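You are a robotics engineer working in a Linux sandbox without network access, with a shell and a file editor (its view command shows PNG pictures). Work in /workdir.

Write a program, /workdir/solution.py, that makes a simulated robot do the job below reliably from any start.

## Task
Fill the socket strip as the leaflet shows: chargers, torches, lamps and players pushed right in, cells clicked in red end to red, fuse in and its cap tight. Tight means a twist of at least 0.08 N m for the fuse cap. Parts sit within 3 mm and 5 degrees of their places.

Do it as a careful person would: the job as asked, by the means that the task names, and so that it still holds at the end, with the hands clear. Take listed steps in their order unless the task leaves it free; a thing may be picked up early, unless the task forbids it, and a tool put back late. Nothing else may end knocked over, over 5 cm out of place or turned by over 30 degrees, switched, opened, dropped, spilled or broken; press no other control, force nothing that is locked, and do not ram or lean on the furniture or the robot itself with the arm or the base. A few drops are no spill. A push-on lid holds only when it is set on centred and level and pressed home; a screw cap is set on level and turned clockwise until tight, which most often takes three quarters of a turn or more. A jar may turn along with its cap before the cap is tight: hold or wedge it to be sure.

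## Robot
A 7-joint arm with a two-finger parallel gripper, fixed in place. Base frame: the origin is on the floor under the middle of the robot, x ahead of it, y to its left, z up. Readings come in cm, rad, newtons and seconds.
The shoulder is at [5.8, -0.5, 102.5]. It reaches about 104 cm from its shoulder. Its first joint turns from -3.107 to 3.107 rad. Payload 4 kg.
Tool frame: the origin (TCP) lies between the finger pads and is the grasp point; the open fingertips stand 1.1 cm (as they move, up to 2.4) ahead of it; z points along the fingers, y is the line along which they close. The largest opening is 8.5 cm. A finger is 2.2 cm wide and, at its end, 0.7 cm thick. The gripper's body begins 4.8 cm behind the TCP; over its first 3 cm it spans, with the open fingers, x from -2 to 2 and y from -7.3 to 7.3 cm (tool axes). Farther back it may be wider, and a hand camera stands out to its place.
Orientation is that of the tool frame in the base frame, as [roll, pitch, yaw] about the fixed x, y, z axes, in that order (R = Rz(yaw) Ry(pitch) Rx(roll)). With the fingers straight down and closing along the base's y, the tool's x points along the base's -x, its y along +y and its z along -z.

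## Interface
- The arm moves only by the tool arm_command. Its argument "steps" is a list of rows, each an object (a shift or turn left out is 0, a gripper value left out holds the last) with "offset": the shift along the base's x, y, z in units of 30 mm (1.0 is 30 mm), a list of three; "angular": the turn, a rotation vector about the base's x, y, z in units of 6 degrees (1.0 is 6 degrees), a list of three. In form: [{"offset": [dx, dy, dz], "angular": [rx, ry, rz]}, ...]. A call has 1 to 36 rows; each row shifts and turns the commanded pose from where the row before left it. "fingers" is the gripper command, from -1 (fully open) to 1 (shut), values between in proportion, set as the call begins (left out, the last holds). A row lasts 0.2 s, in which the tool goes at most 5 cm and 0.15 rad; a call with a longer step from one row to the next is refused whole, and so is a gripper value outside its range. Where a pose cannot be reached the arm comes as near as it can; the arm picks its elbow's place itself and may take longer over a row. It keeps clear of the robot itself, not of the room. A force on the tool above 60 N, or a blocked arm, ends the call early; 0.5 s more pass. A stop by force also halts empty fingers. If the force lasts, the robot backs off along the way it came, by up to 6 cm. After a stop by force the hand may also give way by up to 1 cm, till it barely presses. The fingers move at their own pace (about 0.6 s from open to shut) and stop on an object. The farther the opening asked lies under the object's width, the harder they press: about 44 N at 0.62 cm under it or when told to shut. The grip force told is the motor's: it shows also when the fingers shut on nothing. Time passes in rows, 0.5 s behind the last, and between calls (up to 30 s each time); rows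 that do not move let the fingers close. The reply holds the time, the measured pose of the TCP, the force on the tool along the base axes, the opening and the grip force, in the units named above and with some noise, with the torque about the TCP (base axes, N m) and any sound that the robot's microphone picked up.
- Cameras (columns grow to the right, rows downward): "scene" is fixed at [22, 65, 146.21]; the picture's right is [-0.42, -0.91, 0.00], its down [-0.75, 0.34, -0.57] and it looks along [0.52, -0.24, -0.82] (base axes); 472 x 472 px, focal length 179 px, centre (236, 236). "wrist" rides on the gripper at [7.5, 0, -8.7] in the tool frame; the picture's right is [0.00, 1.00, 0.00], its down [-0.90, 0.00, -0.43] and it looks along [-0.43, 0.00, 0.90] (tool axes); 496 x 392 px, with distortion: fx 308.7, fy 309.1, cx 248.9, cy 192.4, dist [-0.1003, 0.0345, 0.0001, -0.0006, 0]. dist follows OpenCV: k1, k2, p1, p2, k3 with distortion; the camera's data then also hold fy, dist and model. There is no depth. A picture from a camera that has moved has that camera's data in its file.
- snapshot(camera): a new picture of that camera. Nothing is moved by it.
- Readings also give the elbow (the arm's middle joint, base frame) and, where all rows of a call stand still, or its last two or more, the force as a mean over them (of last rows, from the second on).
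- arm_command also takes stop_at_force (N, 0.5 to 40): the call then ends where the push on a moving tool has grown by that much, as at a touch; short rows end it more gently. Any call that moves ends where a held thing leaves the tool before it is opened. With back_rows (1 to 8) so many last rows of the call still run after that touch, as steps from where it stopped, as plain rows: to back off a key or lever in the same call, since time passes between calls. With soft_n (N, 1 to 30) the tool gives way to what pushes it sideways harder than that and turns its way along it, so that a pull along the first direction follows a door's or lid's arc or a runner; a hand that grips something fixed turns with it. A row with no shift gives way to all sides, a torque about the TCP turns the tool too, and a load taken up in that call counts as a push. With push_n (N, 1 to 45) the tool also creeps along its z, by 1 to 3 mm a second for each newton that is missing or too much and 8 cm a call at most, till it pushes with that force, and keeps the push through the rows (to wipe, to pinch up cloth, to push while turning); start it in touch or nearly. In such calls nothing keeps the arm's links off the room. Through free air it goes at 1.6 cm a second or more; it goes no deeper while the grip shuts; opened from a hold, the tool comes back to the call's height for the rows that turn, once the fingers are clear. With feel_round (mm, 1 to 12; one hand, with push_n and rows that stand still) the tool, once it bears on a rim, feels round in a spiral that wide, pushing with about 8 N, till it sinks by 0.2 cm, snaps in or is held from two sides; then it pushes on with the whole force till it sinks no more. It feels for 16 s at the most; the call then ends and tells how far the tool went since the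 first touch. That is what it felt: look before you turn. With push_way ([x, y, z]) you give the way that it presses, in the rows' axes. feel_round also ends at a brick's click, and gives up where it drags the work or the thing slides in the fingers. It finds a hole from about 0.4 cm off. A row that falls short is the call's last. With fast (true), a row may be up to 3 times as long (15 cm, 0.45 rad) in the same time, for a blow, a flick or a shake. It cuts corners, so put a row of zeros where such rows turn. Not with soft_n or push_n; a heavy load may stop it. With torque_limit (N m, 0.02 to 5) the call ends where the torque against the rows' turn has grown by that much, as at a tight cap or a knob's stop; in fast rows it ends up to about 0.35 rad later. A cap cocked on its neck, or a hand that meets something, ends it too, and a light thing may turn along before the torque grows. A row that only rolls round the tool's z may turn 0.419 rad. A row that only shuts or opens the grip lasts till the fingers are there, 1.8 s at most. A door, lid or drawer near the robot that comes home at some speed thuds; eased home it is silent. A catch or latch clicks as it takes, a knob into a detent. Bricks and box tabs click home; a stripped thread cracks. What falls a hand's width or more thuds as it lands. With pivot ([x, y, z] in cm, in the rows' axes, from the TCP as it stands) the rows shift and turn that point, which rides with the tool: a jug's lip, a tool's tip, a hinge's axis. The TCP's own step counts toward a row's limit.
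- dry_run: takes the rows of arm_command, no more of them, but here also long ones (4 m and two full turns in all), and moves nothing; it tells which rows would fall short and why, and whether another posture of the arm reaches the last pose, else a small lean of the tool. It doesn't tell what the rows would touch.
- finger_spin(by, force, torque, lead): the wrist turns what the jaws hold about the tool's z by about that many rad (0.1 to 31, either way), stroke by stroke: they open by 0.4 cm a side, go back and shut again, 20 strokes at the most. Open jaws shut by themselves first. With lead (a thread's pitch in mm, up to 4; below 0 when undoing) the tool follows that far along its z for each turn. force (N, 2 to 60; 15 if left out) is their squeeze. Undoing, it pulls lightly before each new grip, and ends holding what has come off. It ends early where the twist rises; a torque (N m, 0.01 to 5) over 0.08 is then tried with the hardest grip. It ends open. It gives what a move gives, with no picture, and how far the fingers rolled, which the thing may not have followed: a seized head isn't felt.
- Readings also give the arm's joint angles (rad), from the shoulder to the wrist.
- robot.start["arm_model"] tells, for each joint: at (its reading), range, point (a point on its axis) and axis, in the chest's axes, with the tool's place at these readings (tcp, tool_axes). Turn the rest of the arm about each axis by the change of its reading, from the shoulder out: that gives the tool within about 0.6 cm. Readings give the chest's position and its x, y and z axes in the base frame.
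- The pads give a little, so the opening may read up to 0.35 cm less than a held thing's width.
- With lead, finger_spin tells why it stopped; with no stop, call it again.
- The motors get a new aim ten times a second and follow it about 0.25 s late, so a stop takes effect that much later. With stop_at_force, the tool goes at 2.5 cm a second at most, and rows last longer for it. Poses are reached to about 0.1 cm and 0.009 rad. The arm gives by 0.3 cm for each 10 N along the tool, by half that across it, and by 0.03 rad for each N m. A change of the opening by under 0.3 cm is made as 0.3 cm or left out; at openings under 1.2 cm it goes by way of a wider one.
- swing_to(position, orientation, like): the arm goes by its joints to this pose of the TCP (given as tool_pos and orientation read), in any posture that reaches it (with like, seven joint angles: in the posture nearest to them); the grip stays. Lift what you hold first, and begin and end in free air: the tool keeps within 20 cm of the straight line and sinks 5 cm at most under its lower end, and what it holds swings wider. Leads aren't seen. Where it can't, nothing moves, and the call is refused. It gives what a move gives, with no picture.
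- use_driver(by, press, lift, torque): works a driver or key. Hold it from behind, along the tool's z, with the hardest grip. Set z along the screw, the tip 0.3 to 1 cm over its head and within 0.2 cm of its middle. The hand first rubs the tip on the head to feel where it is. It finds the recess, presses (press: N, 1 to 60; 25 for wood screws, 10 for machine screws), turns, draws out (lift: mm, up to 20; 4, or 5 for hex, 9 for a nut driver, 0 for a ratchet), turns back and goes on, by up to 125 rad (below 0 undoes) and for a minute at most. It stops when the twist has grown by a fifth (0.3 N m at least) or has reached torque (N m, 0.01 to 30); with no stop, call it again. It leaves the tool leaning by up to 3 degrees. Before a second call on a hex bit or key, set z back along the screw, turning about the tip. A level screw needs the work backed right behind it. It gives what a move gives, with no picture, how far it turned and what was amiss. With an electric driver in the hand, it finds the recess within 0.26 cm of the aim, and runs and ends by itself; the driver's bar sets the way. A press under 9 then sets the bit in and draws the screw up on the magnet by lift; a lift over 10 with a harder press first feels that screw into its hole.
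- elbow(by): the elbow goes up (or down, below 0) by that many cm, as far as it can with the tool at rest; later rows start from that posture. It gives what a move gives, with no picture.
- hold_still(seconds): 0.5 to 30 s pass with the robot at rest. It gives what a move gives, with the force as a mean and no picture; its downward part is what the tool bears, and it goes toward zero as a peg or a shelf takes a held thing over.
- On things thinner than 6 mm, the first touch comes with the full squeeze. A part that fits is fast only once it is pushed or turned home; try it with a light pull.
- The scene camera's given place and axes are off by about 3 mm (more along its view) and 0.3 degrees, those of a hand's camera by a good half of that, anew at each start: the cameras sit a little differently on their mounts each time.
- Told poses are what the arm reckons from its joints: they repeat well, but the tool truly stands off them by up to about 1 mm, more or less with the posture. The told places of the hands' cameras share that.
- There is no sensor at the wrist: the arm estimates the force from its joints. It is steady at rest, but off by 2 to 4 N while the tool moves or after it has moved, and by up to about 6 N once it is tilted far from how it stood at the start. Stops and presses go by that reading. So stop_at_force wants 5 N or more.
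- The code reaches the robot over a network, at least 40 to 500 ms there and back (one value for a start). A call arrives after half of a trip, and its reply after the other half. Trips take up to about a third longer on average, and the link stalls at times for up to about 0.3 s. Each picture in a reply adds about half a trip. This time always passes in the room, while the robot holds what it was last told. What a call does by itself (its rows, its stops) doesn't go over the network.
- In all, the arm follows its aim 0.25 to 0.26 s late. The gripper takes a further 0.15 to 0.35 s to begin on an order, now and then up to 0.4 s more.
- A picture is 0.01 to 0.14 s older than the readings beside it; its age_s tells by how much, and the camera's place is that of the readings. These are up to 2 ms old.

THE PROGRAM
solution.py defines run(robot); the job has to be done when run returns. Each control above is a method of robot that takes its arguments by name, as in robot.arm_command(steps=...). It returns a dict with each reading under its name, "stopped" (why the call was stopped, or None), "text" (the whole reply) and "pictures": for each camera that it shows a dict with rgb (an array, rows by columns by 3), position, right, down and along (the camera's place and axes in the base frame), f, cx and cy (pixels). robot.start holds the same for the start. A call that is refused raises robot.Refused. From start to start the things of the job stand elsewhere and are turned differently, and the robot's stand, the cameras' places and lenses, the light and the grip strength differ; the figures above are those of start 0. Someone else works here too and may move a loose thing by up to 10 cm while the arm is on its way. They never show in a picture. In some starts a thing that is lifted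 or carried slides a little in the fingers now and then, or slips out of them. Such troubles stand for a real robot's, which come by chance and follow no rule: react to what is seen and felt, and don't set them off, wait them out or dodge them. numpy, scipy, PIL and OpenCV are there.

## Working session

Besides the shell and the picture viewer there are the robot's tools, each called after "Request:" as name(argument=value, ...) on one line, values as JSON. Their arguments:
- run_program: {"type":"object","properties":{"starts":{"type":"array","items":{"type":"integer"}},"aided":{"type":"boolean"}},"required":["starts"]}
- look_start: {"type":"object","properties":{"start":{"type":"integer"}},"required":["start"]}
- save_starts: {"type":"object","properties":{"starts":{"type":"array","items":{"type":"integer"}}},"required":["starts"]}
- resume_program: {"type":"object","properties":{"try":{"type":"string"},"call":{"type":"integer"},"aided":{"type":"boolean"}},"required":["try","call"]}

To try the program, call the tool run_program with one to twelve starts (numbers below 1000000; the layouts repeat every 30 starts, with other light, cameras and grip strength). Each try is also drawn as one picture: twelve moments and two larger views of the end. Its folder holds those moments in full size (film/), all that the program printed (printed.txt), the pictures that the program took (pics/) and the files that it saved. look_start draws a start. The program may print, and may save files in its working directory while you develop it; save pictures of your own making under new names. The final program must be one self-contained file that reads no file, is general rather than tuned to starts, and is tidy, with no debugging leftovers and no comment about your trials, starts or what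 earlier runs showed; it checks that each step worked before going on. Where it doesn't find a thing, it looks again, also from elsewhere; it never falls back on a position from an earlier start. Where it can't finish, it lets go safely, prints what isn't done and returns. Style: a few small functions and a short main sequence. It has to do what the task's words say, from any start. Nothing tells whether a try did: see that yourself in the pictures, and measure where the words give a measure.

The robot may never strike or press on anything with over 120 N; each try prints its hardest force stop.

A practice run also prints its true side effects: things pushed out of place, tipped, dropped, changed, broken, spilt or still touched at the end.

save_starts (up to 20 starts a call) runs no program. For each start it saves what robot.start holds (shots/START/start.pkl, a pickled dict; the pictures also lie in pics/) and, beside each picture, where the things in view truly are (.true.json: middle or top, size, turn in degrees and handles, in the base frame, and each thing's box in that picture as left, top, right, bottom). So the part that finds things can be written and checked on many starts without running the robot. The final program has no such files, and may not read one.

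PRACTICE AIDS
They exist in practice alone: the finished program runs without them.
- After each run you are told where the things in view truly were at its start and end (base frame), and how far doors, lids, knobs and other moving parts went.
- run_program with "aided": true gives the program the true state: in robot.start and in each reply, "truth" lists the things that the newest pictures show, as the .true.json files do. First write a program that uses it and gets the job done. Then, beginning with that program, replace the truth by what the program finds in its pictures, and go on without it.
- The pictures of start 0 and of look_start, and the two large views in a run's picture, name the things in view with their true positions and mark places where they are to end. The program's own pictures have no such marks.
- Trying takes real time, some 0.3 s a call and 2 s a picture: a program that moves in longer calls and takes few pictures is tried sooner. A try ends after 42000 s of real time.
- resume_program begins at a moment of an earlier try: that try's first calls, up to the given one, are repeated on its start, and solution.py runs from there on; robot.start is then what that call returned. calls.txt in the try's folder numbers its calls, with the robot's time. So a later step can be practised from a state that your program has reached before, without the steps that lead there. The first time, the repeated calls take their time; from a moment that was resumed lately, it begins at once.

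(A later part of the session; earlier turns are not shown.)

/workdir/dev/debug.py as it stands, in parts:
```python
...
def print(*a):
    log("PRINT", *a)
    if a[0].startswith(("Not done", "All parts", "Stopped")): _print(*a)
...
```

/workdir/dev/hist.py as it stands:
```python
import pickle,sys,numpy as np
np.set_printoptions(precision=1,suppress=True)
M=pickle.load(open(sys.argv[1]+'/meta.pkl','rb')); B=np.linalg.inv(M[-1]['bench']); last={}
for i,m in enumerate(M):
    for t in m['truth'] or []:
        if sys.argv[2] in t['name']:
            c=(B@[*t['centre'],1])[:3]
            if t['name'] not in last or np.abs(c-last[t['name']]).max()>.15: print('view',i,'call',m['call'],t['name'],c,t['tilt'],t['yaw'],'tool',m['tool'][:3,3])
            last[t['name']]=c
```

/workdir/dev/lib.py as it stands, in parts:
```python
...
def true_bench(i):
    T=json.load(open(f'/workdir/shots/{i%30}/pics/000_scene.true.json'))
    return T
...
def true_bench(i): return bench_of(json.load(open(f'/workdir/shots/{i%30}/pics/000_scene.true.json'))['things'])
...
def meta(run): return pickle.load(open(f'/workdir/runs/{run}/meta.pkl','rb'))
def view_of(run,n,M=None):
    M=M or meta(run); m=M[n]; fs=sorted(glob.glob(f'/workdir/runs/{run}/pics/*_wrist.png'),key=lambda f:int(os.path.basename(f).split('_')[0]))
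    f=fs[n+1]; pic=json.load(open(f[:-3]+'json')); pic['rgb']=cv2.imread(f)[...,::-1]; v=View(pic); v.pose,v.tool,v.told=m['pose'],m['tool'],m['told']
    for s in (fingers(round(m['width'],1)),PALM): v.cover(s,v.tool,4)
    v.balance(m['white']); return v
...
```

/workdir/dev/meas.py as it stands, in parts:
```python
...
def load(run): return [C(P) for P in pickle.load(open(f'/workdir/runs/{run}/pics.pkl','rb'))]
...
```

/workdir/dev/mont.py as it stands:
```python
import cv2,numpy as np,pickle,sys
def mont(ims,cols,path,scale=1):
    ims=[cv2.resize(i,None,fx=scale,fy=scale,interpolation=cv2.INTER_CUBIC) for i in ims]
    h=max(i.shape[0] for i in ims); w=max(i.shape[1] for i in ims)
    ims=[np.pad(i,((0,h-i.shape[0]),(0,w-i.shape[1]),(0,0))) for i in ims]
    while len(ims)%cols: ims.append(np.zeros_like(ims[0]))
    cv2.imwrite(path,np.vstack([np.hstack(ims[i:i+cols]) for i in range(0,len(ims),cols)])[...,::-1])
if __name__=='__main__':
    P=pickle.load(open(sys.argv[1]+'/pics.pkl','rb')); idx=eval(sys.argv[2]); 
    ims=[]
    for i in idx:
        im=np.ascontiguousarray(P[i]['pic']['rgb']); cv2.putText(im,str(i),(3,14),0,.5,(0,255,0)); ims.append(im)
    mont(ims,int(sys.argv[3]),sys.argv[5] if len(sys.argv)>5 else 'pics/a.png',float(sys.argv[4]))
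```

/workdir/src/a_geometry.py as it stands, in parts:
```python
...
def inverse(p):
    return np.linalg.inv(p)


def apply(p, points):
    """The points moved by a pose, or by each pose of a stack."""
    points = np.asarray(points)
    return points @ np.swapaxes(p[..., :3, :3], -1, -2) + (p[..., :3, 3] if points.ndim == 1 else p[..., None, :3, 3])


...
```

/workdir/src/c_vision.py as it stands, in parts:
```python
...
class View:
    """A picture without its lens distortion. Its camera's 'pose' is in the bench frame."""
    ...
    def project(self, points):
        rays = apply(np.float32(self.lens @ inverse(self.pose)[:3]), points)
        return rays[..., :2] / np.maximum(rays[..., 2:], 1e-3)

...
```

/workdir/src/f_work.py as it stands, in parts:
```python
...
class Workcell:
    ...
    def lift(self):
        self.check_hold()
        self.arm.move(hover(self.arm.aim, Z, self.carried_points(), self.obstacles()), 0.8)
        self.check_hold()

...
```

```bash
cd /workdir && for r in 017_start1 019_start2 019_start3 019_start6 019_start8 023_start6; do echo "== $r"; grep -B4 -A1 "#.*left the tool" runs/$r/log.txt | grep -v "^--" | cut -c1-150; done | head -90
```

```text
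== 017_start1
 655       #249 arm_command z 6.85 F [-1.7, -3.9, 1.2] Tz 0.11 w 4.8 stopped in row 3: it sank and bears again, or is held from two sides;  {'the tool
 665 == FIT teal charger #252
 675   find teal charger 0.72 at [20.79 -0.02  3.84] tilt 1 err [ 0.03  0.01 -0.12] true tilt 0 views [55, 56]
 675   plan [20.78 -0.04  5.99] lean 1 slant -1 yaw -0 w 5.2 -> goal 0.2s
 688       #264 arm_command z 9.52 F [0.4, 1.0, -2.2] Tz -0.1 w 4.07 stopped in row 5: the held thing left the tool; the commanded pose is  
 690 PRINT teal charger: it slipped out of the fingers
2133       #931 arm_command z 2.25 F [-0.1, -1.0, -0.4] Tz 0.13 w 7.64  {'stops so far': 1}
2136       #932 arm_command z 2.30 F [0.6, -1.7, 2.3] Tz 0.13 w 6.92  {'stops so far': 1}
2138       #933 arm_command z 5.25 F [1.1, 0.4, -3.3] Tz -0.17 w 6.92  {'stops so far': 1}
2140       #934 arm_command z 22.57 F [1.6, 0.2, -1.9] Tz -0.13 w 6.92  {'stops so far': 1}
2143       #935 swing_to z 19.47 F [3.4, -1.0, -1.1] Tz -0.05 w 3.49 the held thing left the tool; the commanded pose is now the measured o {'heard': 
2146 PRINT yellow torch: the arm was stopped on its way (the held thing left the tool; the commanded pose is now the measured one)
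2235       #976 arm_command z 2.64 F [1.3, -0.7, -0.6] Tz -0.26 w 2.84  {'stops so far': 1}
2238       #977 arm_command z 2.66 F [1.3, -0.6, -0.4] Tz -0.25 w 2.09  {'stops so far': 1}
2240       #978 arm_command z 4.63 F [0.8, -0.1, -3.4] Tz -0.28 w 2.09  {'stops so far': 1}
2241       #979 arm_command z 27.61 F [1.6, -0.3, -3.4] Tz -0.44 w 2.09  {'stops so far': 1}
2244       #980 swing_to z 25.88 F [2.1, -0.1, -1.2] Tz -0.28 w 0.0 the held thing left the tool; the commanded pose is now the measured o {'heard': '
2246 PRINT yellow torch: the arm was stopped on its way (the held thing left the tool; the commanded pose is now the measured one)
== 019_start2
 364       lag [ 0.07 -0.01 -2.31] 0.9 [-0.68  1.04 -0.16  0.96  0.01  1.04  0.88]
 364       #132 arm_command z 7.32 F [-0.1, -3.7, -1.8] Tz 0.22 w 2.64 stopped in row 4: the force on the tool changed by as much as was aske 
 365       #133 arm_command z 7.29 F [2.8, -2.4, 6.8] Tz 0.06 w 2.61  {'went': [-0.05, 0.02, -0.04]}
 383 PRINT fuse cap: it did not go onto its thread
 384       #135 arm_command z 8.61 F [-1.1, -1.6, -3.4] Tz 0.19 w 0.0 stopped in row 4: the held thing left the tool; the commanded pose is  
 386 PRINT fuse cap: the arm was stopped on its way (stopped in row 4: the held thing left the tool; the commanded pose is now the measured one)
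3013   plan [-22.55  -4.77   2.42] lean 22 slant -3 yaw 99 w 6.9 -> [  35.79    0.29    1.05  100.84   41.77 -100.84] 1.2s
3020       #1214 arm_command z 4.01 F [-2.4, -0.1, -4.2] Tz -0.02 w 7.66 stopped in row 8: the force on the tool changed by as much as was aske 
3023       lag [-0.08  0.05  0.07] 0.3 [-0.19  0.79  0.45  1.93 -1.32  0.32  1.08]
3025       lag [-0.01  0.08 -0.09] 0.3 [-0.22  0.81  0.41  1.93 -1.39  0.29  1.16]
3027       #1218 arm_command z 6.38 F [-0.9, -1.4, -4.1] Tz -0.09 w 5.15 stopped in row 5: the held thing left the tool; the commanded pose is  
3029 PRINT yellow torch: it slipped out of the fingers
== 019_start3
 827   find cell 1 0.76 at [ 9.31 -6.25  1.8 ] tilt 91 err [-0.05  0.04 -0.08] true tilt 8 views [63, 64]
 827   plan [ 9.33 -6.25  3.88] lean 1 slant 0 yaw 0 w 1.4 -> goal 0.2s
 836       lag [-0.06  0.08 -0.09] 0.3 [ 0.72  0.82  0.3   1.57 -0.32  0.81 -1.07]
 838       lag [ 0.11 -0.03  0.05] 0.3 [ 0.71  0.83  0.29  1.59 -0.33  0.77 -1.06]
 841       #320 arm_command z 10.72 F [1.1, -0.5, 1.0] Tz 0.01 w 0.0 stopped in row 8: the held thing left the tool; the commanded pose is  
 843 PRINT cell 1: the arm was stopped on its way (stopped in row 8: the held thing left the tool; the commanded pose is now the measured one)
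2934   find pink player 0.65 at [-3.67 -8.49  3.92] tilt 1 err [-0.03  0.05  0.05] true tilt 0 views [301, 302]
2934   plan [-3.89 -8.47  6.25] lean 9 slant 0 yaw 0 w 2.5 -> goal 0.2s
2947       lag [ 0.16  0.03 -0.06] 0.3 [ 1.39  0.85  0.82  1.7  -0.56  0.87 -1.17]
2949       lag [-0.03 -0.04 -0.03] 0.3 [ 1.39  0.87  0.8   1.71 -0.57  0.85 -1.17]
2952       #1186 arm_command z 12.78 F [-0.2, 1.8, -1.1] Tz -0.16 w 0.0 stopped in row 11: the held thing left the tool; the commanded pose is 
2955 PRINT pink player: the arm was stopped on its way (stopped in row 11: the held thing left the tool; the commanded pose is now the measured one)
3129   find yellow torch 0.58 at [34.36 -1.53  0.73] tilt 85 err [ 0.02  0.03 -0.05] true tilt 85 views [323, 324]
3129   plan [31.41 -4.1   2.72] lean 56 slant 9 yaw 58 w 2.1 -> goal 0.2s
3138       lag [ 0.08 -0.12  0.04] 0.2 [ 0.75  1.05  0.49  2.03 -0.3  -0.69 -0.26]
3140       lag [-0.07 -0.02 -0.05] 0.2 [ 0.75  1.08  0.48  2.03 -0.3  -0.7  -0.27]
3142       #1266 arm_command z 5.13 F [-1.0, 1.3, -3.5] Tz -0.1 w 0.0 stopped in row 4: the held thing left the tool; the commanded pose is  
3143 PRINT yellow torch: it slipped out of the fingers
== 019_start6
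 342   find black charger 0.66 at [0.08 0.07 3.6 ] tilt 1 err [-0.06  0.19  0.13] true tilt 0 views [36, 37]
 342   plan [ 0.12 -0.15  5.79] lean 11 slant -1 yaw 90 w 5.2 -> goal 0.2s
 350       lag [-0.07 -0.03  0.01] 0.3 [ 0.59  0.86 -0.07  1.38  0.01  0.72  0.15]
 352       lag [-0.02 -0.06 -0.01] 0.3 [ 0.59  0.88 -0.07  1.39  0.01  0.69  0.15]
 354       #150 arm_command z 9.34 F [-2.3, -0.7, -0.7] Tz 0.19 w 2.75 stopped in row 5: the held thing left the tool; the commanded pose is  
 356 PRINT black charger: it slipped out of the fingers
1722       lag [-0.03 -0.    0.03] 0.4 [-0.2   1.06 -0.28  1.21 -0.23  0.68  0.99]
1731   hold 0.50 moved [-0.    0.03  0.01 -0.15 -0.04  0.46] w 2.07 at [-8.63 -8.59  6.74] tilt 0 err [-0.07  0.07  0.06] true tilt 1 view 213
1732   put [-6.28 -8.49  7.16] lean 60 slant -0 yaw 1
1734       lag [-0.06 -0.06  0.09] 0.3 [ 0.21  1.15 -0.16  1.23 -0.76  1.43 -0.72]
1734       #799 arm_command z 8.33 F [1.0, 0.0, 3.5] Tz 0.35 w 0.0 stopped in row 6: the held thing left the tool; the commanded pose is  
1735 PRINT yellow torch: it slipped out of the fingers
== 019_start8
== 023_start6
 368   plan [-20.72  -0.19   5.87] lean 10 slant 0 yaw 90 w 5.2 askew 0 -> goal 0.1s
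 371   in_view 0.70 white charger at [-20.71  -0.01   3.68] tilt 0 err [ 0.01  0.1  -0.02] true tilt 0 view 35
 377       lower True off [ 0.05  0.02 -0.07] 0.4 F 2.1 J [ 0.99  0.91 -0.04  1.32  0.1   0.76 -0.29]
 381   hold 0.62 best 0.62 at 0.0  w 5.21 at [-20.66   0.03   7.21] tilt 0 err [-0.08  0.14  0.01] true tilt 0 view 36
 381       #176 arm_command z 13.28 F [-0.8, -0.1, -0.3] Tz -0.08 w 3.48 stopped in row 5: the held thing left the tool; the commanded pose is  
 383 PRINT white charger: the arm was stopped on its way (stopped in row 5: the held thing left the tool; the commanded pose is now the measured one)
 477   plan [10.5  -0.13  5.84] lean 10 slant 0 yaw 90 w 5.2 askew 0 -> goal 0.1s
 480   in_view 0.67 grey charger at [10.5   0.06  3.65] tilt 0 err [ 0.05  0.21 -0.05] true tilt 0 view 53
 486       lower True off [-0.05  0.02 -0.02] 0.3 F 0.3 J [ 0.42  0.93 -0.09  1.27  0.01  0.77  0.31]
 490   hold 0.64 best 0.64 at 0.0  w 5.21 at [10.45  0.05  7.22] tilt 1 err [-0.    0.21  0.02] true tilt 0 view 54
 490       #236 arm_command z 12.58 F [-1.0, 0.2, 0.3] Tz 0.19 w 2.39 stopped in row 8: the held thing left the tool; the commanded pose is  
 492 PRINT grey charger: the arm was stopped on its way (stopped in row 8: the held thing left the tool; the commanded pose is now the measured one)
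1419   plan [17.98 -6.38  4.14] lean 1 slant 0 yaw 0 w 1.4 askew 0 -> goal 0.4s
1423   in_view 0.68 cell 2 at [18.   -6.38  1.89] tilt 91 err [ 0.11  0.06 -0.01] true tilt 8 view 160
1429       lower True off [-0.02 -0.02 -0.03] 0.3 F 1.9 J [ 0.59  1.02  0.51  1.21 -0.49  1.02 -0.83]
1431   hold 0.53 best 0.53 at 0.1  w 1.41 at [18.   -6.37  3.95] tilt 91 err [0.12 0.07 0.05] true tilt 9 view 161
1431       #759 arm_command z 8.63 F [-0.4, -0.3, -0.2] Tz 0.16 w 0.0 stopped in row 12: the held thing left the tool; the commanded pose is 
1434 PRINT cell 2: the arm was stopped on its way (stopped in row 12: the held thing left the tool; the commanded pose is now the measured one)
```

```bash
cd /workdir && for n in "white" "grey" "orange" ; do python dev/hist.py runs/023_start6 $n | cut -c1-120; done; python dev/hist.py runs/019_start3 pink| cut -c1-120; grep -n "glimpse cell" runs/023_start6/log.txt | cut -c1-80 | tail -12
```

```text
view 0 call 2 white usb charger [-20.7  -0.1   3.7] 0 -45.0 tool [ 0.  -6.  34.9]
view 36 call 175 white usb charger [-20.6  -0.1   7.2] 0 -45.0 tool [-20.7  -0.1   9.4]
view 37 call 181 white usb charger [-20.1  -4.7   3.8] 135 -45.0 tool [-29.9  -8.5  26. ]
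view 113 call 413 white usb charger [-20.1  -4.7   6.7] 135 -45.0 tool [-20.2  -5.7   6.9]
view 114 call 416 white usb charger [ 34.8 -11.2   5.4] 90 -1.0 tool [ 35.3 -11.5   6.3]
view 115 call 424 white usb charger [ 34.9 -11.2   2.4] 90 -1.0 tool [ 37.3 -14.   10.4]
view 118 call 435 white usb charger [ 34.9 -11.2   5.4] 90 -1.0 tool [ 36.4 -12.7   7. ]
view 119 call 440 white usb charger [10.  -0.2  7.6] 1 45.0 tool [ 8.4 -0.1  9.8]
view 120 call 448 white usb charger [10.  -0.3  3.7] 0 44.0 tool [12.7 -1.9 12.4]
view 123 call 461 white usb charger [10.  -0.2  7.7] 0 45.0 tool [10.3 -0.1  9.9]
view 124 call 463 white usb charger [3.1 9.5 8.6] 1 -45.0 tool [ 3.   9.3 10.8]
view 125 call 485 white usb charger [3.1 9.3 4.7] 0 -45.0 tool [ 3.   9.1 11.9]
view 0 call 2 grey usb charger [10.5 -0.2  3.7] 0 -45.0 tool [ 0.  -6.  34.9]
view 54 call 235 grey usb charger [10.5 -0.2  7.2] 0 -45.0 tool [10.5 -0.1  9.4]
view 55 call 242 grey usb charger [23.7  0.2  5.1] 135 135.0 tool [-30.1  -8.5  26.1]
view 129 call 497 grey usb charger [23.8  0.3  8.2] 135 135.0 tool [23.8 -0.9  8.2]
view 130 call 500 grey usb charger [ 34.9 -11.4   4.4] 90 1.0 tool [ 34.3 -10.7   5.4]
view 131 call 508 grey usb charger [ 35.1 -11.4   2.7] 84 0.0 tool [ 35.9 -10.6  11.5]
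view 134 call 518 grey usb charger [ 35.2 -11.4   4.6] 79 2.0 tool [ 33.9 -10.    6. ]
view 135 call 521 grey usb charger [-5.4 -0.3  7.5] 9 45.0 tool [-4.  -0.2  9.4]
view 136 call 576 grey usb charger [-5.3 -0.2  7.9] 9 45.0 tool [-3.9 -0.2  9.8]
view 138 call 682 grey usb charger [-5.  -0.   3.7] 0 46.0 tool [-29.9  -8.5  26. ]
view 149 call 709 grey usb charger [-4.9  0.   7.7] 0 46.0 tool [-4.6  0.2 10.3]
view 150 call 711 grey usb charger [19.4  9.5  8.6] 1 -45.0 tool [19.4  9.4 11.3]
view 151 call 723 grey usb charger [19.4  9.4  4.7] 1 -45.0 tool [19.4  9.3 11.9]
view 0 call 2 orange usb lamp [-18.6  -8.6   4.7] 0 -45.0 tool [ 0.  -6.  34.9]
view 37 call 181 orange usb lamp [-18.1 -14.9   1. ] 90 -33.0 tool [-29.9  -8.5  26. ]
view 241 call 1124 orange usb lamp [-18.2 -14.8   4.1] 94 -32.0 tool [-16.8 -17.8   6.1]
view 242 call 1127 orange usb lamp [35.4 -6.3  3.3] 95 -77.0 tool [34.3 -9.3  5.3]
view 243 call 1135 orange usb lamp [34.9 -6.1  1. ] 90 -75.0 tool [-17.6 -16.6   8.6]
view 0 call 2 pink usb player [-3.6 -8.6  3.9] 0 -45.0 tool [-0.1 -6.  34.9]
view 304 call 1191 pink usb player [ 8.  -0.9  4. ] 41 -47.0 tool [-30.   -8.6  26.1]
view 337 call 1298 pink usb player [-3.6 -8.6  6.8] 2 -45.0 tool [-3.7 -7.6  9.1]
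view 338 call 1300 pink usb player [-3.6 -8.8  7. ] 14 -45.0 tool [-3.7 -8.2  9.4]
view 339 call 1308 pink usb player [ -5.3 -13.4   1.2] 102 -136.0 tool [-2.2 -9.2 12.7]
view 352 call 1339 pink usb player [ 34.7 -11.2   3.2] 90 53.0 tool [ 35.6 -12.    5.4]
view 353 call 1347 pink usb player [ 34.7 -11.2   0.6] 90 90.0 tool [35.4 -9.8  9. ]
view 356 call 1359 pink usb player [18.1  9.5 12.5] 0 135.0 tool [15.9  9.6 14.4]
view 357 call 1368 pink usb player [17.9  9.5 10. ] 4 135.0 tool [36.2 -3.8  8.9]
175: 731   glimpse cell 4 0.85 at [ 17.9  -10.56   1.8 ] tilt 90 err [-0.06  0.1
186: 800   glimpse cell 1 0.91 at [ 9.38 -6.19  1.84] tilt 91 err [-0.03  0.11 -
187: 800   glimpse cell 2 0.92 at [17.96 -6.35  1.82] tilt 90 err [ 0.07  0.09 -
188: 800   glimpse cell 3 0.88 at [  9.45 -10.82   1.8 ] tilt 91 err [ 0.11  0.0
189: 800   glimpse cell 4 0.86 at [ 17.92 -10.59   1.81] tilt 90 err [-0.05  0.1
330:1312   glimpse cell 1 0.91 at [ 9.37 -6.19  1.82] tilt 91 err [-0.03  0.11 -
331:1312   glimpse cell 2 0.91 at [17.99 -6.34  1.82] tilt 90 err [ 0.1   0.1  -
332:1312   glimpse cell 3 0.90 at [  9.46 -10.81   1.78] tilt 92 err [ 0.12  0.0
333:1312   glimpse cell 4 0.85 at [ 17.91 -10.57   1.81] tilt 90 err [-0.05  0.1
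374:1465   glimpse cell 3 0.88 at [  9.45 -10.81   1.77] tilt 92 err [ 0.11  0.0
375:1465   glimpse cell 4 0.86 at [14.48  0.53  1.21] tilt 90 err [0.06 0.11 0.0
376:1465   glimpse cell 2 0.85 at [ 17.89 -10.55   1.8 ] tilt 91 err [-0.07  0.2
```

```bash
cd /workdir
time python dev/mc.py "cell" 0 80; time python dev/mc.py "^fuse$" 0 60;  time python dev/mc.py "cap" 0 50
```

```text
14 L4 cell 4 at [ 8.5 14.8  0.7] axis [ 0.8 -0.6  0. ]  NOWAY STUCK far68 nograsp
16 L16 cell 3 at [15.2 15.1  0.7] axis [-0.7 -0.7  0. ]  NOWAY STUCK far75 nograsp
24 L11 cell 2 at [-8.1 15.1  0.7] axis [1.  0.3 0. ]  NOWAY STUCK far68 nograsp
27 L0 cell 3 at [16.9 -0.7  2.8] axis [-0.1  0.7 -0.8]  NOWAY STUCK far62 nograsp
32 L26 cell 1 at [ 5.9 14.4  0.7] axis [1.  0.3 0. ]  NOWAY STUCK far72 nograsp
37 L4 cell 3 at [15.  15.5  0.7] axis [0.7 0.7 0. ]  NOWAY STUCK far71 nograsp
43 L15 cell 3 at [11.8 14.5  0.7] axis [-0.9 -0.4 -0. ]  NOWAY STUCK far64 nograsp
44 L20 cell 1 at [-4.  15.5  0.7] axis [0.5 0.9 0. ]  NOWAY STUCK far78 nograsp
45 L27 cell 3 at [11.6 14.4  0.7] axis [-1.  -0.1 -0. ]  NOWAY STUCK far63 nograsp
50 L23 cell 4 at [6.7 5.6 2.4] axis [ 0. -0.  1.]  NOWAY STUCK far63 nograsp
54 L9 cell 1 at [-9.9 15.5  0.7] axis [ 1.   0.2 -0. ]  NOWAY STUCK far73 nograsp
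55 L28 cell 4 at [ 9.8 13.8  0.7] axis [-1.  0.  0.]  NOWAY STUCK far78 nograsp
56 L11 cell 3 at [21.5  4.1  0.9] axis [-0.9 -0.5  0.1]  NOWAY STUCK far59 nograsp
59 L23 cell 3 at [13.5 -1.   1.2] axis [-1. -0.  0.]  NOWAY STUCK far56 nograsp
65 L5 cell 1 at [-3.1  5.5  2.4] axis [-0. -0.  1.]  NOWAY STUCK far58 noonward
69 L1 cell 3 at [ 9.5 15.4  0.7] axis [-0.4 -0.9  0. ]  NOWAY STUCK far74 nograsp
75 L19 cell 1 at [11.4 -4.1  1.3] axis [ 0.9 -0.4  0.1]  NOWAY STUCK far61 nograsp
80 trials; stuck 17 need room 0 moves [ 0 56  7]
0 L25 fuse at [-17.1  13.3   0.3] axis [-1.  -0.3  0. ]  NOWAY STUCK far72 nograsp
1 L14 fuse at [-19.    4.7   0.3] axis [-0.4  0.9 -0. ]  NOWAY STUCK far64 nograsp
2 L25 fuse at [-26.4  12.6   0.3] axis [-1.   0.2 -0. ]  NOWAY STUCK far73 noonward
3 L24 fuse at [-23.5   6.8   3.3] axis [-0.1 -0.9 -0.3]  NOWAY STUCK far61 noonward
4 L21 fuse at [-17.9   8.2   4.3] axis [-0.8 -0.6 -0. ]  NOWAY STUCK far62 noonward
5 L20 fuse at [-27.6   8.5   0.3] axis [-0.2  1.  -0. ]  NOWAY STUCK far76 nograsp
6 L13 fuse at [27.6 -1.   0.3] axis [ 0.9  0.3 -0. ]  NOWAY STUCK far58 nograsp
7 L28 fuse at [ 25.1 -13.4   0.7] axis [-0.3 -0.9 -0.3]  NOWAY STUCK far59 noonward
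8 L21 fuse at [ 17.7 -15.3   0.3] axis [ 0.2 -1.  -0. ]  NOWAY STUCK far42 noonward
9 L12 fuse at [ 19.6 -12.5   0.9] axis [-0.5  0.8  0.5]  NOWAY STUCK far57 nograsp
10 L23 fuse at [-25.2   6.4   1.2] axis [-0. -0.  1.]  NOWAY STUCK far71 nograsp
11 L4 fuse at [21.7 -5.7  1.1] axis [ 0.7  0.7 -0. ]  NOWAY STUCK far56 nograsp
12 L18 fuse at [-22.4  11.5   3.4] axis [ 0.8  0.6 -0. ]  NOWAY STUCK far70 nograsp
13 L26 fuse at [26.3  0.6  0.6] axis [ 1.  -0.  -0.3]  NOWAY STUCK far64 noonward
15 L27 fuse at [21.7 -7.5  1.1] axis [ 0.8 -0.6 -0. ]  NOWAY STUCK far46 noonward
16 L16 fuse at [ 27.1 -10.3   1.1] axis [ 0.4  0.9 -0. ]  NOWAY STUCK far57 noonward
17 L22 fuse at [-4.   4.5  0.3] axis [ 0.5  0.9 -0. ]  NOWAY STUCK far57 nograsp
18 L26 fuse at [-4.   7.9  4.3] axis [ 0.7  0.7 -0. ]  NOWAY STUCK far65 noonward
19 L17 fuse at [-27.2  10.7   0.3] axis [ 0.7  0.7 -0. ]  NOWAY STUCK far61 noonward
20 L26 fuse at [ 14.3 -13.3   0.3] axis [-1.  -0.2 -0. ]  NOWAY STUCK far47 nograsp
22 L23 fuse at [-9.1  9.6  4.3] axis [-1.  -0.2 -0. ]  NOWAY STUCK far69 noonward
23 L1 fuse at [-12.8   8.7   4.3] axis [-0.2 -1.  -0. ]  NOWAY STUCK far66 noonward
24 L11 fuse at [-12.5   9.7   4.3] axis [-0.1 -1.  -0. ]  NOWAY STUCK far64 noonward
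25 L15 fuse at [29.  -3.3  0.3] axis [ 0.2 -1.  -0. ]  NOWAY STUCK far57 nograsp
26 L25 fuse at [-6.1  7.   4.3] axis [0.4 0.9 0. ]  NOWAY STUCK far64 noonward
27 L0 fuse at [-12.7   4.5   0.3] axis [-0.7 -0.7 -0. ]  NOWAY STUCK far69 nograsp
28 L19 fuse at [ 32.9 -12.5   0.3] axis [ 0.4  0.9 -0. ]  NOWAY STUCK far64 noonward
29 L28 fuse at [23.2 -7.   1.5] axis [-0.7  0.6 -0.4]  NOWAY STUCK far63 noonward
30 L3 fuse at [-3.3  3.3  0.6] axis [ 0.8 -0.6  0.2]  NOWAY STUCK far60 nograsp
31 L16 fuse at [-25.9   8.4   0.3] axis [-0.4 -0.9 -0. ]  NOWAY STUCK far68 nograsp
32 L26 fuse at [28.1 -8.6  1.1] axis [-0.4  0.9  0. ]  NOWAY STUCK far57 noonward
33 L26 fuse at [-13.9   7.9   4.3] axis [-1.  -0.2 -0. ]  NOWAY STUCK far66 noonward
34 L1 fuse at [ 20.  -13.5   0.3] axis [-0.8  0.6 -0. ]  NOWAY STUCK far51 nograsp
35 L3 fuse at [6.4 2.  3.3] axis [ 0.8  0.6 -0. ]  NOWAY STUCK far60 nograsp
36 L11 fuse at [22.9 -9.8  1.1] axis [-0.8  0.6 -0. ]  NOWAY STUCK far47 nograsp
37 L4 fuse at [-17.9   9.6   4.3] axis [-0.3 -1.   0. ]  NOWAY STUCK far60 noonward
38 L7 fuse at [26.6 -0.9  0.6] axis [-0.9  0.3  0.2]  NOWAY STUCK far58 nograsp
39 L29 fuse at [14.3 -7.7  1.1] axis [-0.  1. -0.]  NOWAY STUCK far56 nograsp
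40 L16 fuse at [-26.4   7.9   0.3] axis [-0.5  0.8 -0. ]  NOWAY STUCK far68 noonward
41 L19 fuse at [2.4 4.9 0.3] axis [ 0.9  0.4 -0. ]  NOWAY STUCK far68 nograsp
42 L2 fuse at [-12.7   3.7   0.3] axis [-0.9 -0.3 -0. ]  NOWAY STUCK far61 nograsp
43 L15 fuse at [-0.5 -4.5  0.3] axis [ 0.9 -0.4  0. ]  NOWAY STUCK far43 nograsp
44 L20 fuse at [24.9 -6.9  1.1] axis [ 1.  -0.2 -0. ]  NOWAY STUCK far60 nograsp
46 L15 fuse at [-14.6  14.2   0.3] axis [-1.  0. -0.]  NOWAY STUCK far61 nograsp
47 L2 fuse at [27.9 -1.9  0.3] axis [ 0. -1. -0.]  NOWAY STUCK far65 nograsp
48 L3 fuse at [ 3.1 -2.6  1.7] axis [-0.  0. -1.]  NOWAY STUCK far55 nograsp
49 L1 fuse at [14.8 -9.3  1.1] axis [-0.7 -0.7 -0. ]  NOWAY STUCK far53 noonward
50 L23 fuse at [-24.2  12.2   3.3] axis [ 1.  -0.1  0.1]  NOWAY STUCK far76 noonward
51 L11 fuse at [-28.5  15.5   0.3] axis [-0.8  0.5 -0. ]  NOWAY STUCK far74 nograsp
52 L28 fuse at [ 28.3 -13.6   0.3] axis [-0.7  0.7 -0. ]  NOWAY STUCK far60 nograsp
53 L22 fuse at [29.1 -7.6  1.1] axis [ 0.3 -0.9 -0. ]  NOWAY STUCK far52 noonward
54 L9 fuse at [ 30.8 -11.3   1. ] axis [ 0.7  0.7 -0. ]  NOWAY STUCK far54 noonward
55 L28 fuse at [-34.2   8.3   0.3] axis [ 0.1  1.  -0. ]  NOWAY STUCK far75 noonward
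56 L11 fuse at [3.4 3.5 0.6] axis [-0.6  0.8 -0.2]  NOWAY STUCK far55 nograsp
57 L1 fuse at [13.1 -3.6  0.3] axis [ 1.  -0.2 -0. ]  NOWAY STUCK far57 nograsp
58 L15 fuse at [-21.7  10.6   4.1] axis [ 0.2  0.8 -0.6]  NOWAY STUCK far59 noonward
59 L23 fuse at [ 23.9 -13.9   0.3] axis [ 0.8  0.6 -0. ]  NOWAY STUCK far46 nograsp
60 trials; stuck 57 need room 1 moves [0 0 2]
5 L20 fuse cap at [-27.6   8.5   1.3] axis [-0.2  1.  -0. ]  NOWAY STUCK far76 nograsp
7 L28 fuse cap at [-18.    5.    1.1] axis [ 0.  0. -1.]  NOWAY STUCK far68 noonward
31 L16 fuse cap at [-21.3  11.9   4.2] axis [ 0. -0. -1.]  NOWAY STUCK far71 noonward
37 L4 fuse cap at [-24.2   4.2   1.1] axis [-0.  0. -1.]  NOWAY STUCK far56 noonward
40 L16 fuse cap at [-26.6   6.5   1.1] axis [ 0. -0. -1.]  NOWAY STUCK far67 noonward
50 trials; stuck 5 need room 5 moves [ 0 15  6 19]
real	0m40.354s
user	1m17.665s
sys	0m0.984s

real	0m59.309s
user	1m53.995s
sys	0m0.956s

real	3m44.472s
user	7m15.821s
sys	0m0.701s
```

```bash
cd /workdir && python - <<'EOF'
exec(open('/workdir/dev/lib.py').read())
for i in range(30):
    B=true_bench(i); T=json.load(open(f'/workdir/shots/{i}/pics/000_scene.true.json'))['things']; yaw0=np.degrees(np.arctan2(B[1,0],B[0,0]))
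    for t in T:
        if 'leaflet' in t['name'] and i%3==0: print(i,apply(inverse(B),t['centre']),t.get('size'),t.get('tilt'),round(t['yaw']-yaw0))
print([ (t['name'],apply(inverse(B),t.get('centre',t.get('top'))).round(1),t.get('size')) for t in T if not any(k in t['name'] for k in ('usb','cell','fuse'))])
M=meta('023_start6'); ims=[np.uint8(view_of('023_start6',n,M).rgb.clip(0,255)) for n in (0,1,4,5)]
cv2.imwrite('pics/a.png',np.vstack([np.hstack(ims[:2]),np.hstack(ims[2:])])[...,::-1])
EOF
```

```text
[]/workdir/src/c_vision.py:109: RuntimeWarning: invalid value encountered in cast
  cells = np.round((tints - TINT_CORNER) / TINT_STEP).astype(int)
```

View /workdir/pics/a.png

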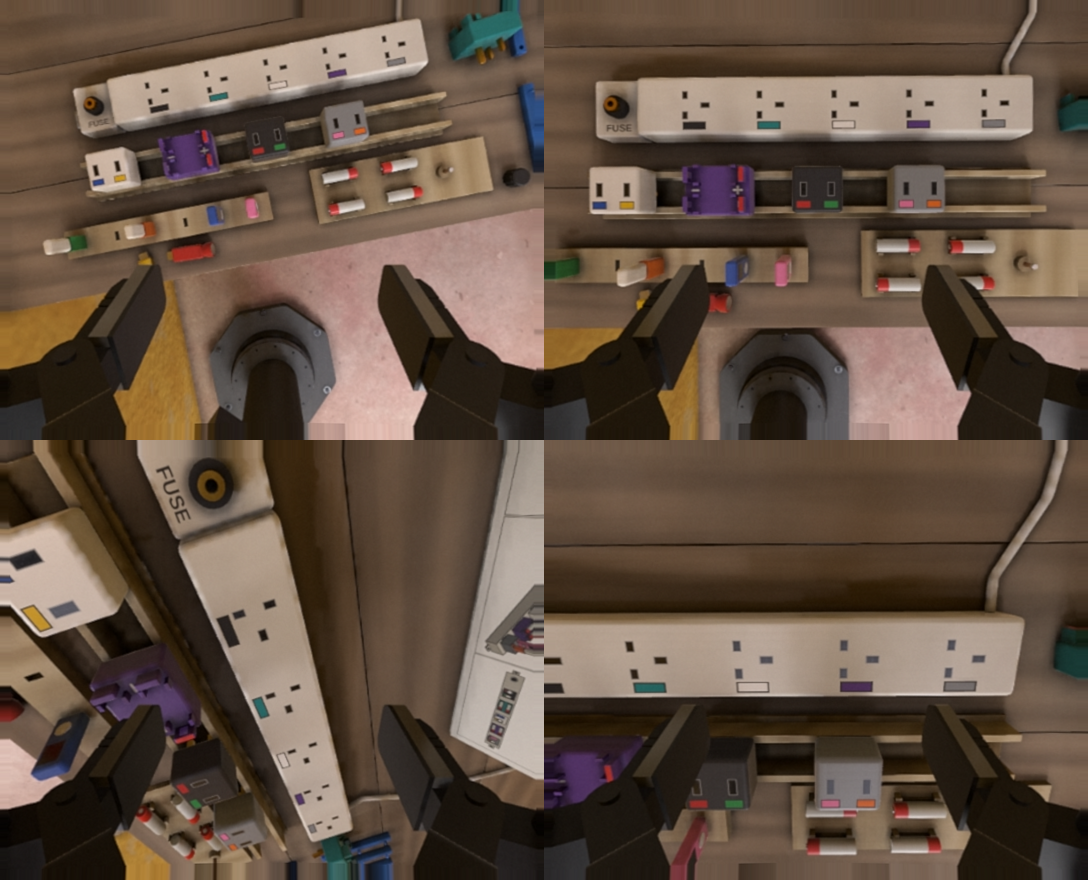

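```bash
cd /workdir && python - <<'EOF' 2>/dev/null
exec(open('/workdir/dev/lib.py').read())
names={}
for run in ['017_start1','019_start3','023_start2','023_start6','023_start8','023_start9']:
    M=meta(run); B=M[-1]['bench']; yaw0=np.degrees(np.arctan2(B[1,0],B[0,0]))
    for t in M[-1]['truth']:
        if not any(k in t['name'] for k in ('usb','cell','fuse')): print(run,t['name'],apply(inverse(B),t.get('centre',t.get('top'))).round(1),t.get('size'),t.get('tilt'),round(t.get('yaw',0)-yaw0))
import itertools
ims=[]
for i in (0,3,6,9,14,20):
    s=pickle.load(open(f'/workdir/shots/{i}/start.pkl','rb')); v=View(s['pictures']['scene']); v.pose=inverse(true_bench(i))@v.told
    g=np.moveaxis(np.mgrid[55:-25:-.25,-50:70:.25,0:1],0,-1)[:,:,0][...,[1,0,2]]
    im=cv2.remap(v.rgb,np.float32(v.project(g.reshape(-1,3)).reshape(*g.shape[:2],2)),None,cv2.INTER_CUBIC).clip(0,255).astype(np.uint8)
    for y in (20,25,30): cv2.line(im,(0,int((55-y)*4)),(12,int((55-y)*4)),(0,255,0))
    for y in (20,25,30): cv2.line(im,(150,int((55-y)*4)),(162,int((55-y)*4)),(0,255,0))
    ims.append(im)
cv2.imwrite('pics/a.png',np.vstack([np.hstack(ims[k:k+2]) for k in (0,2,4)])[...,::-1])
EOF
```

```text
017_start1 leaflet [-0.7 29.2 13.4] [42.0, 19.3, 26.5] 0 -9
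017_start1 hanger arm [39.  -4.8  1. ] [13.0, 1.6, 1.8] 0 90
023_start8 leaflet [-5.9 34.  13.3] [42.0, 19.3, 26.5] 0 7
023_start8 hanger arm [38.9 12.8  0.9] [13.0, 1.6, 1.8] 0 90
```

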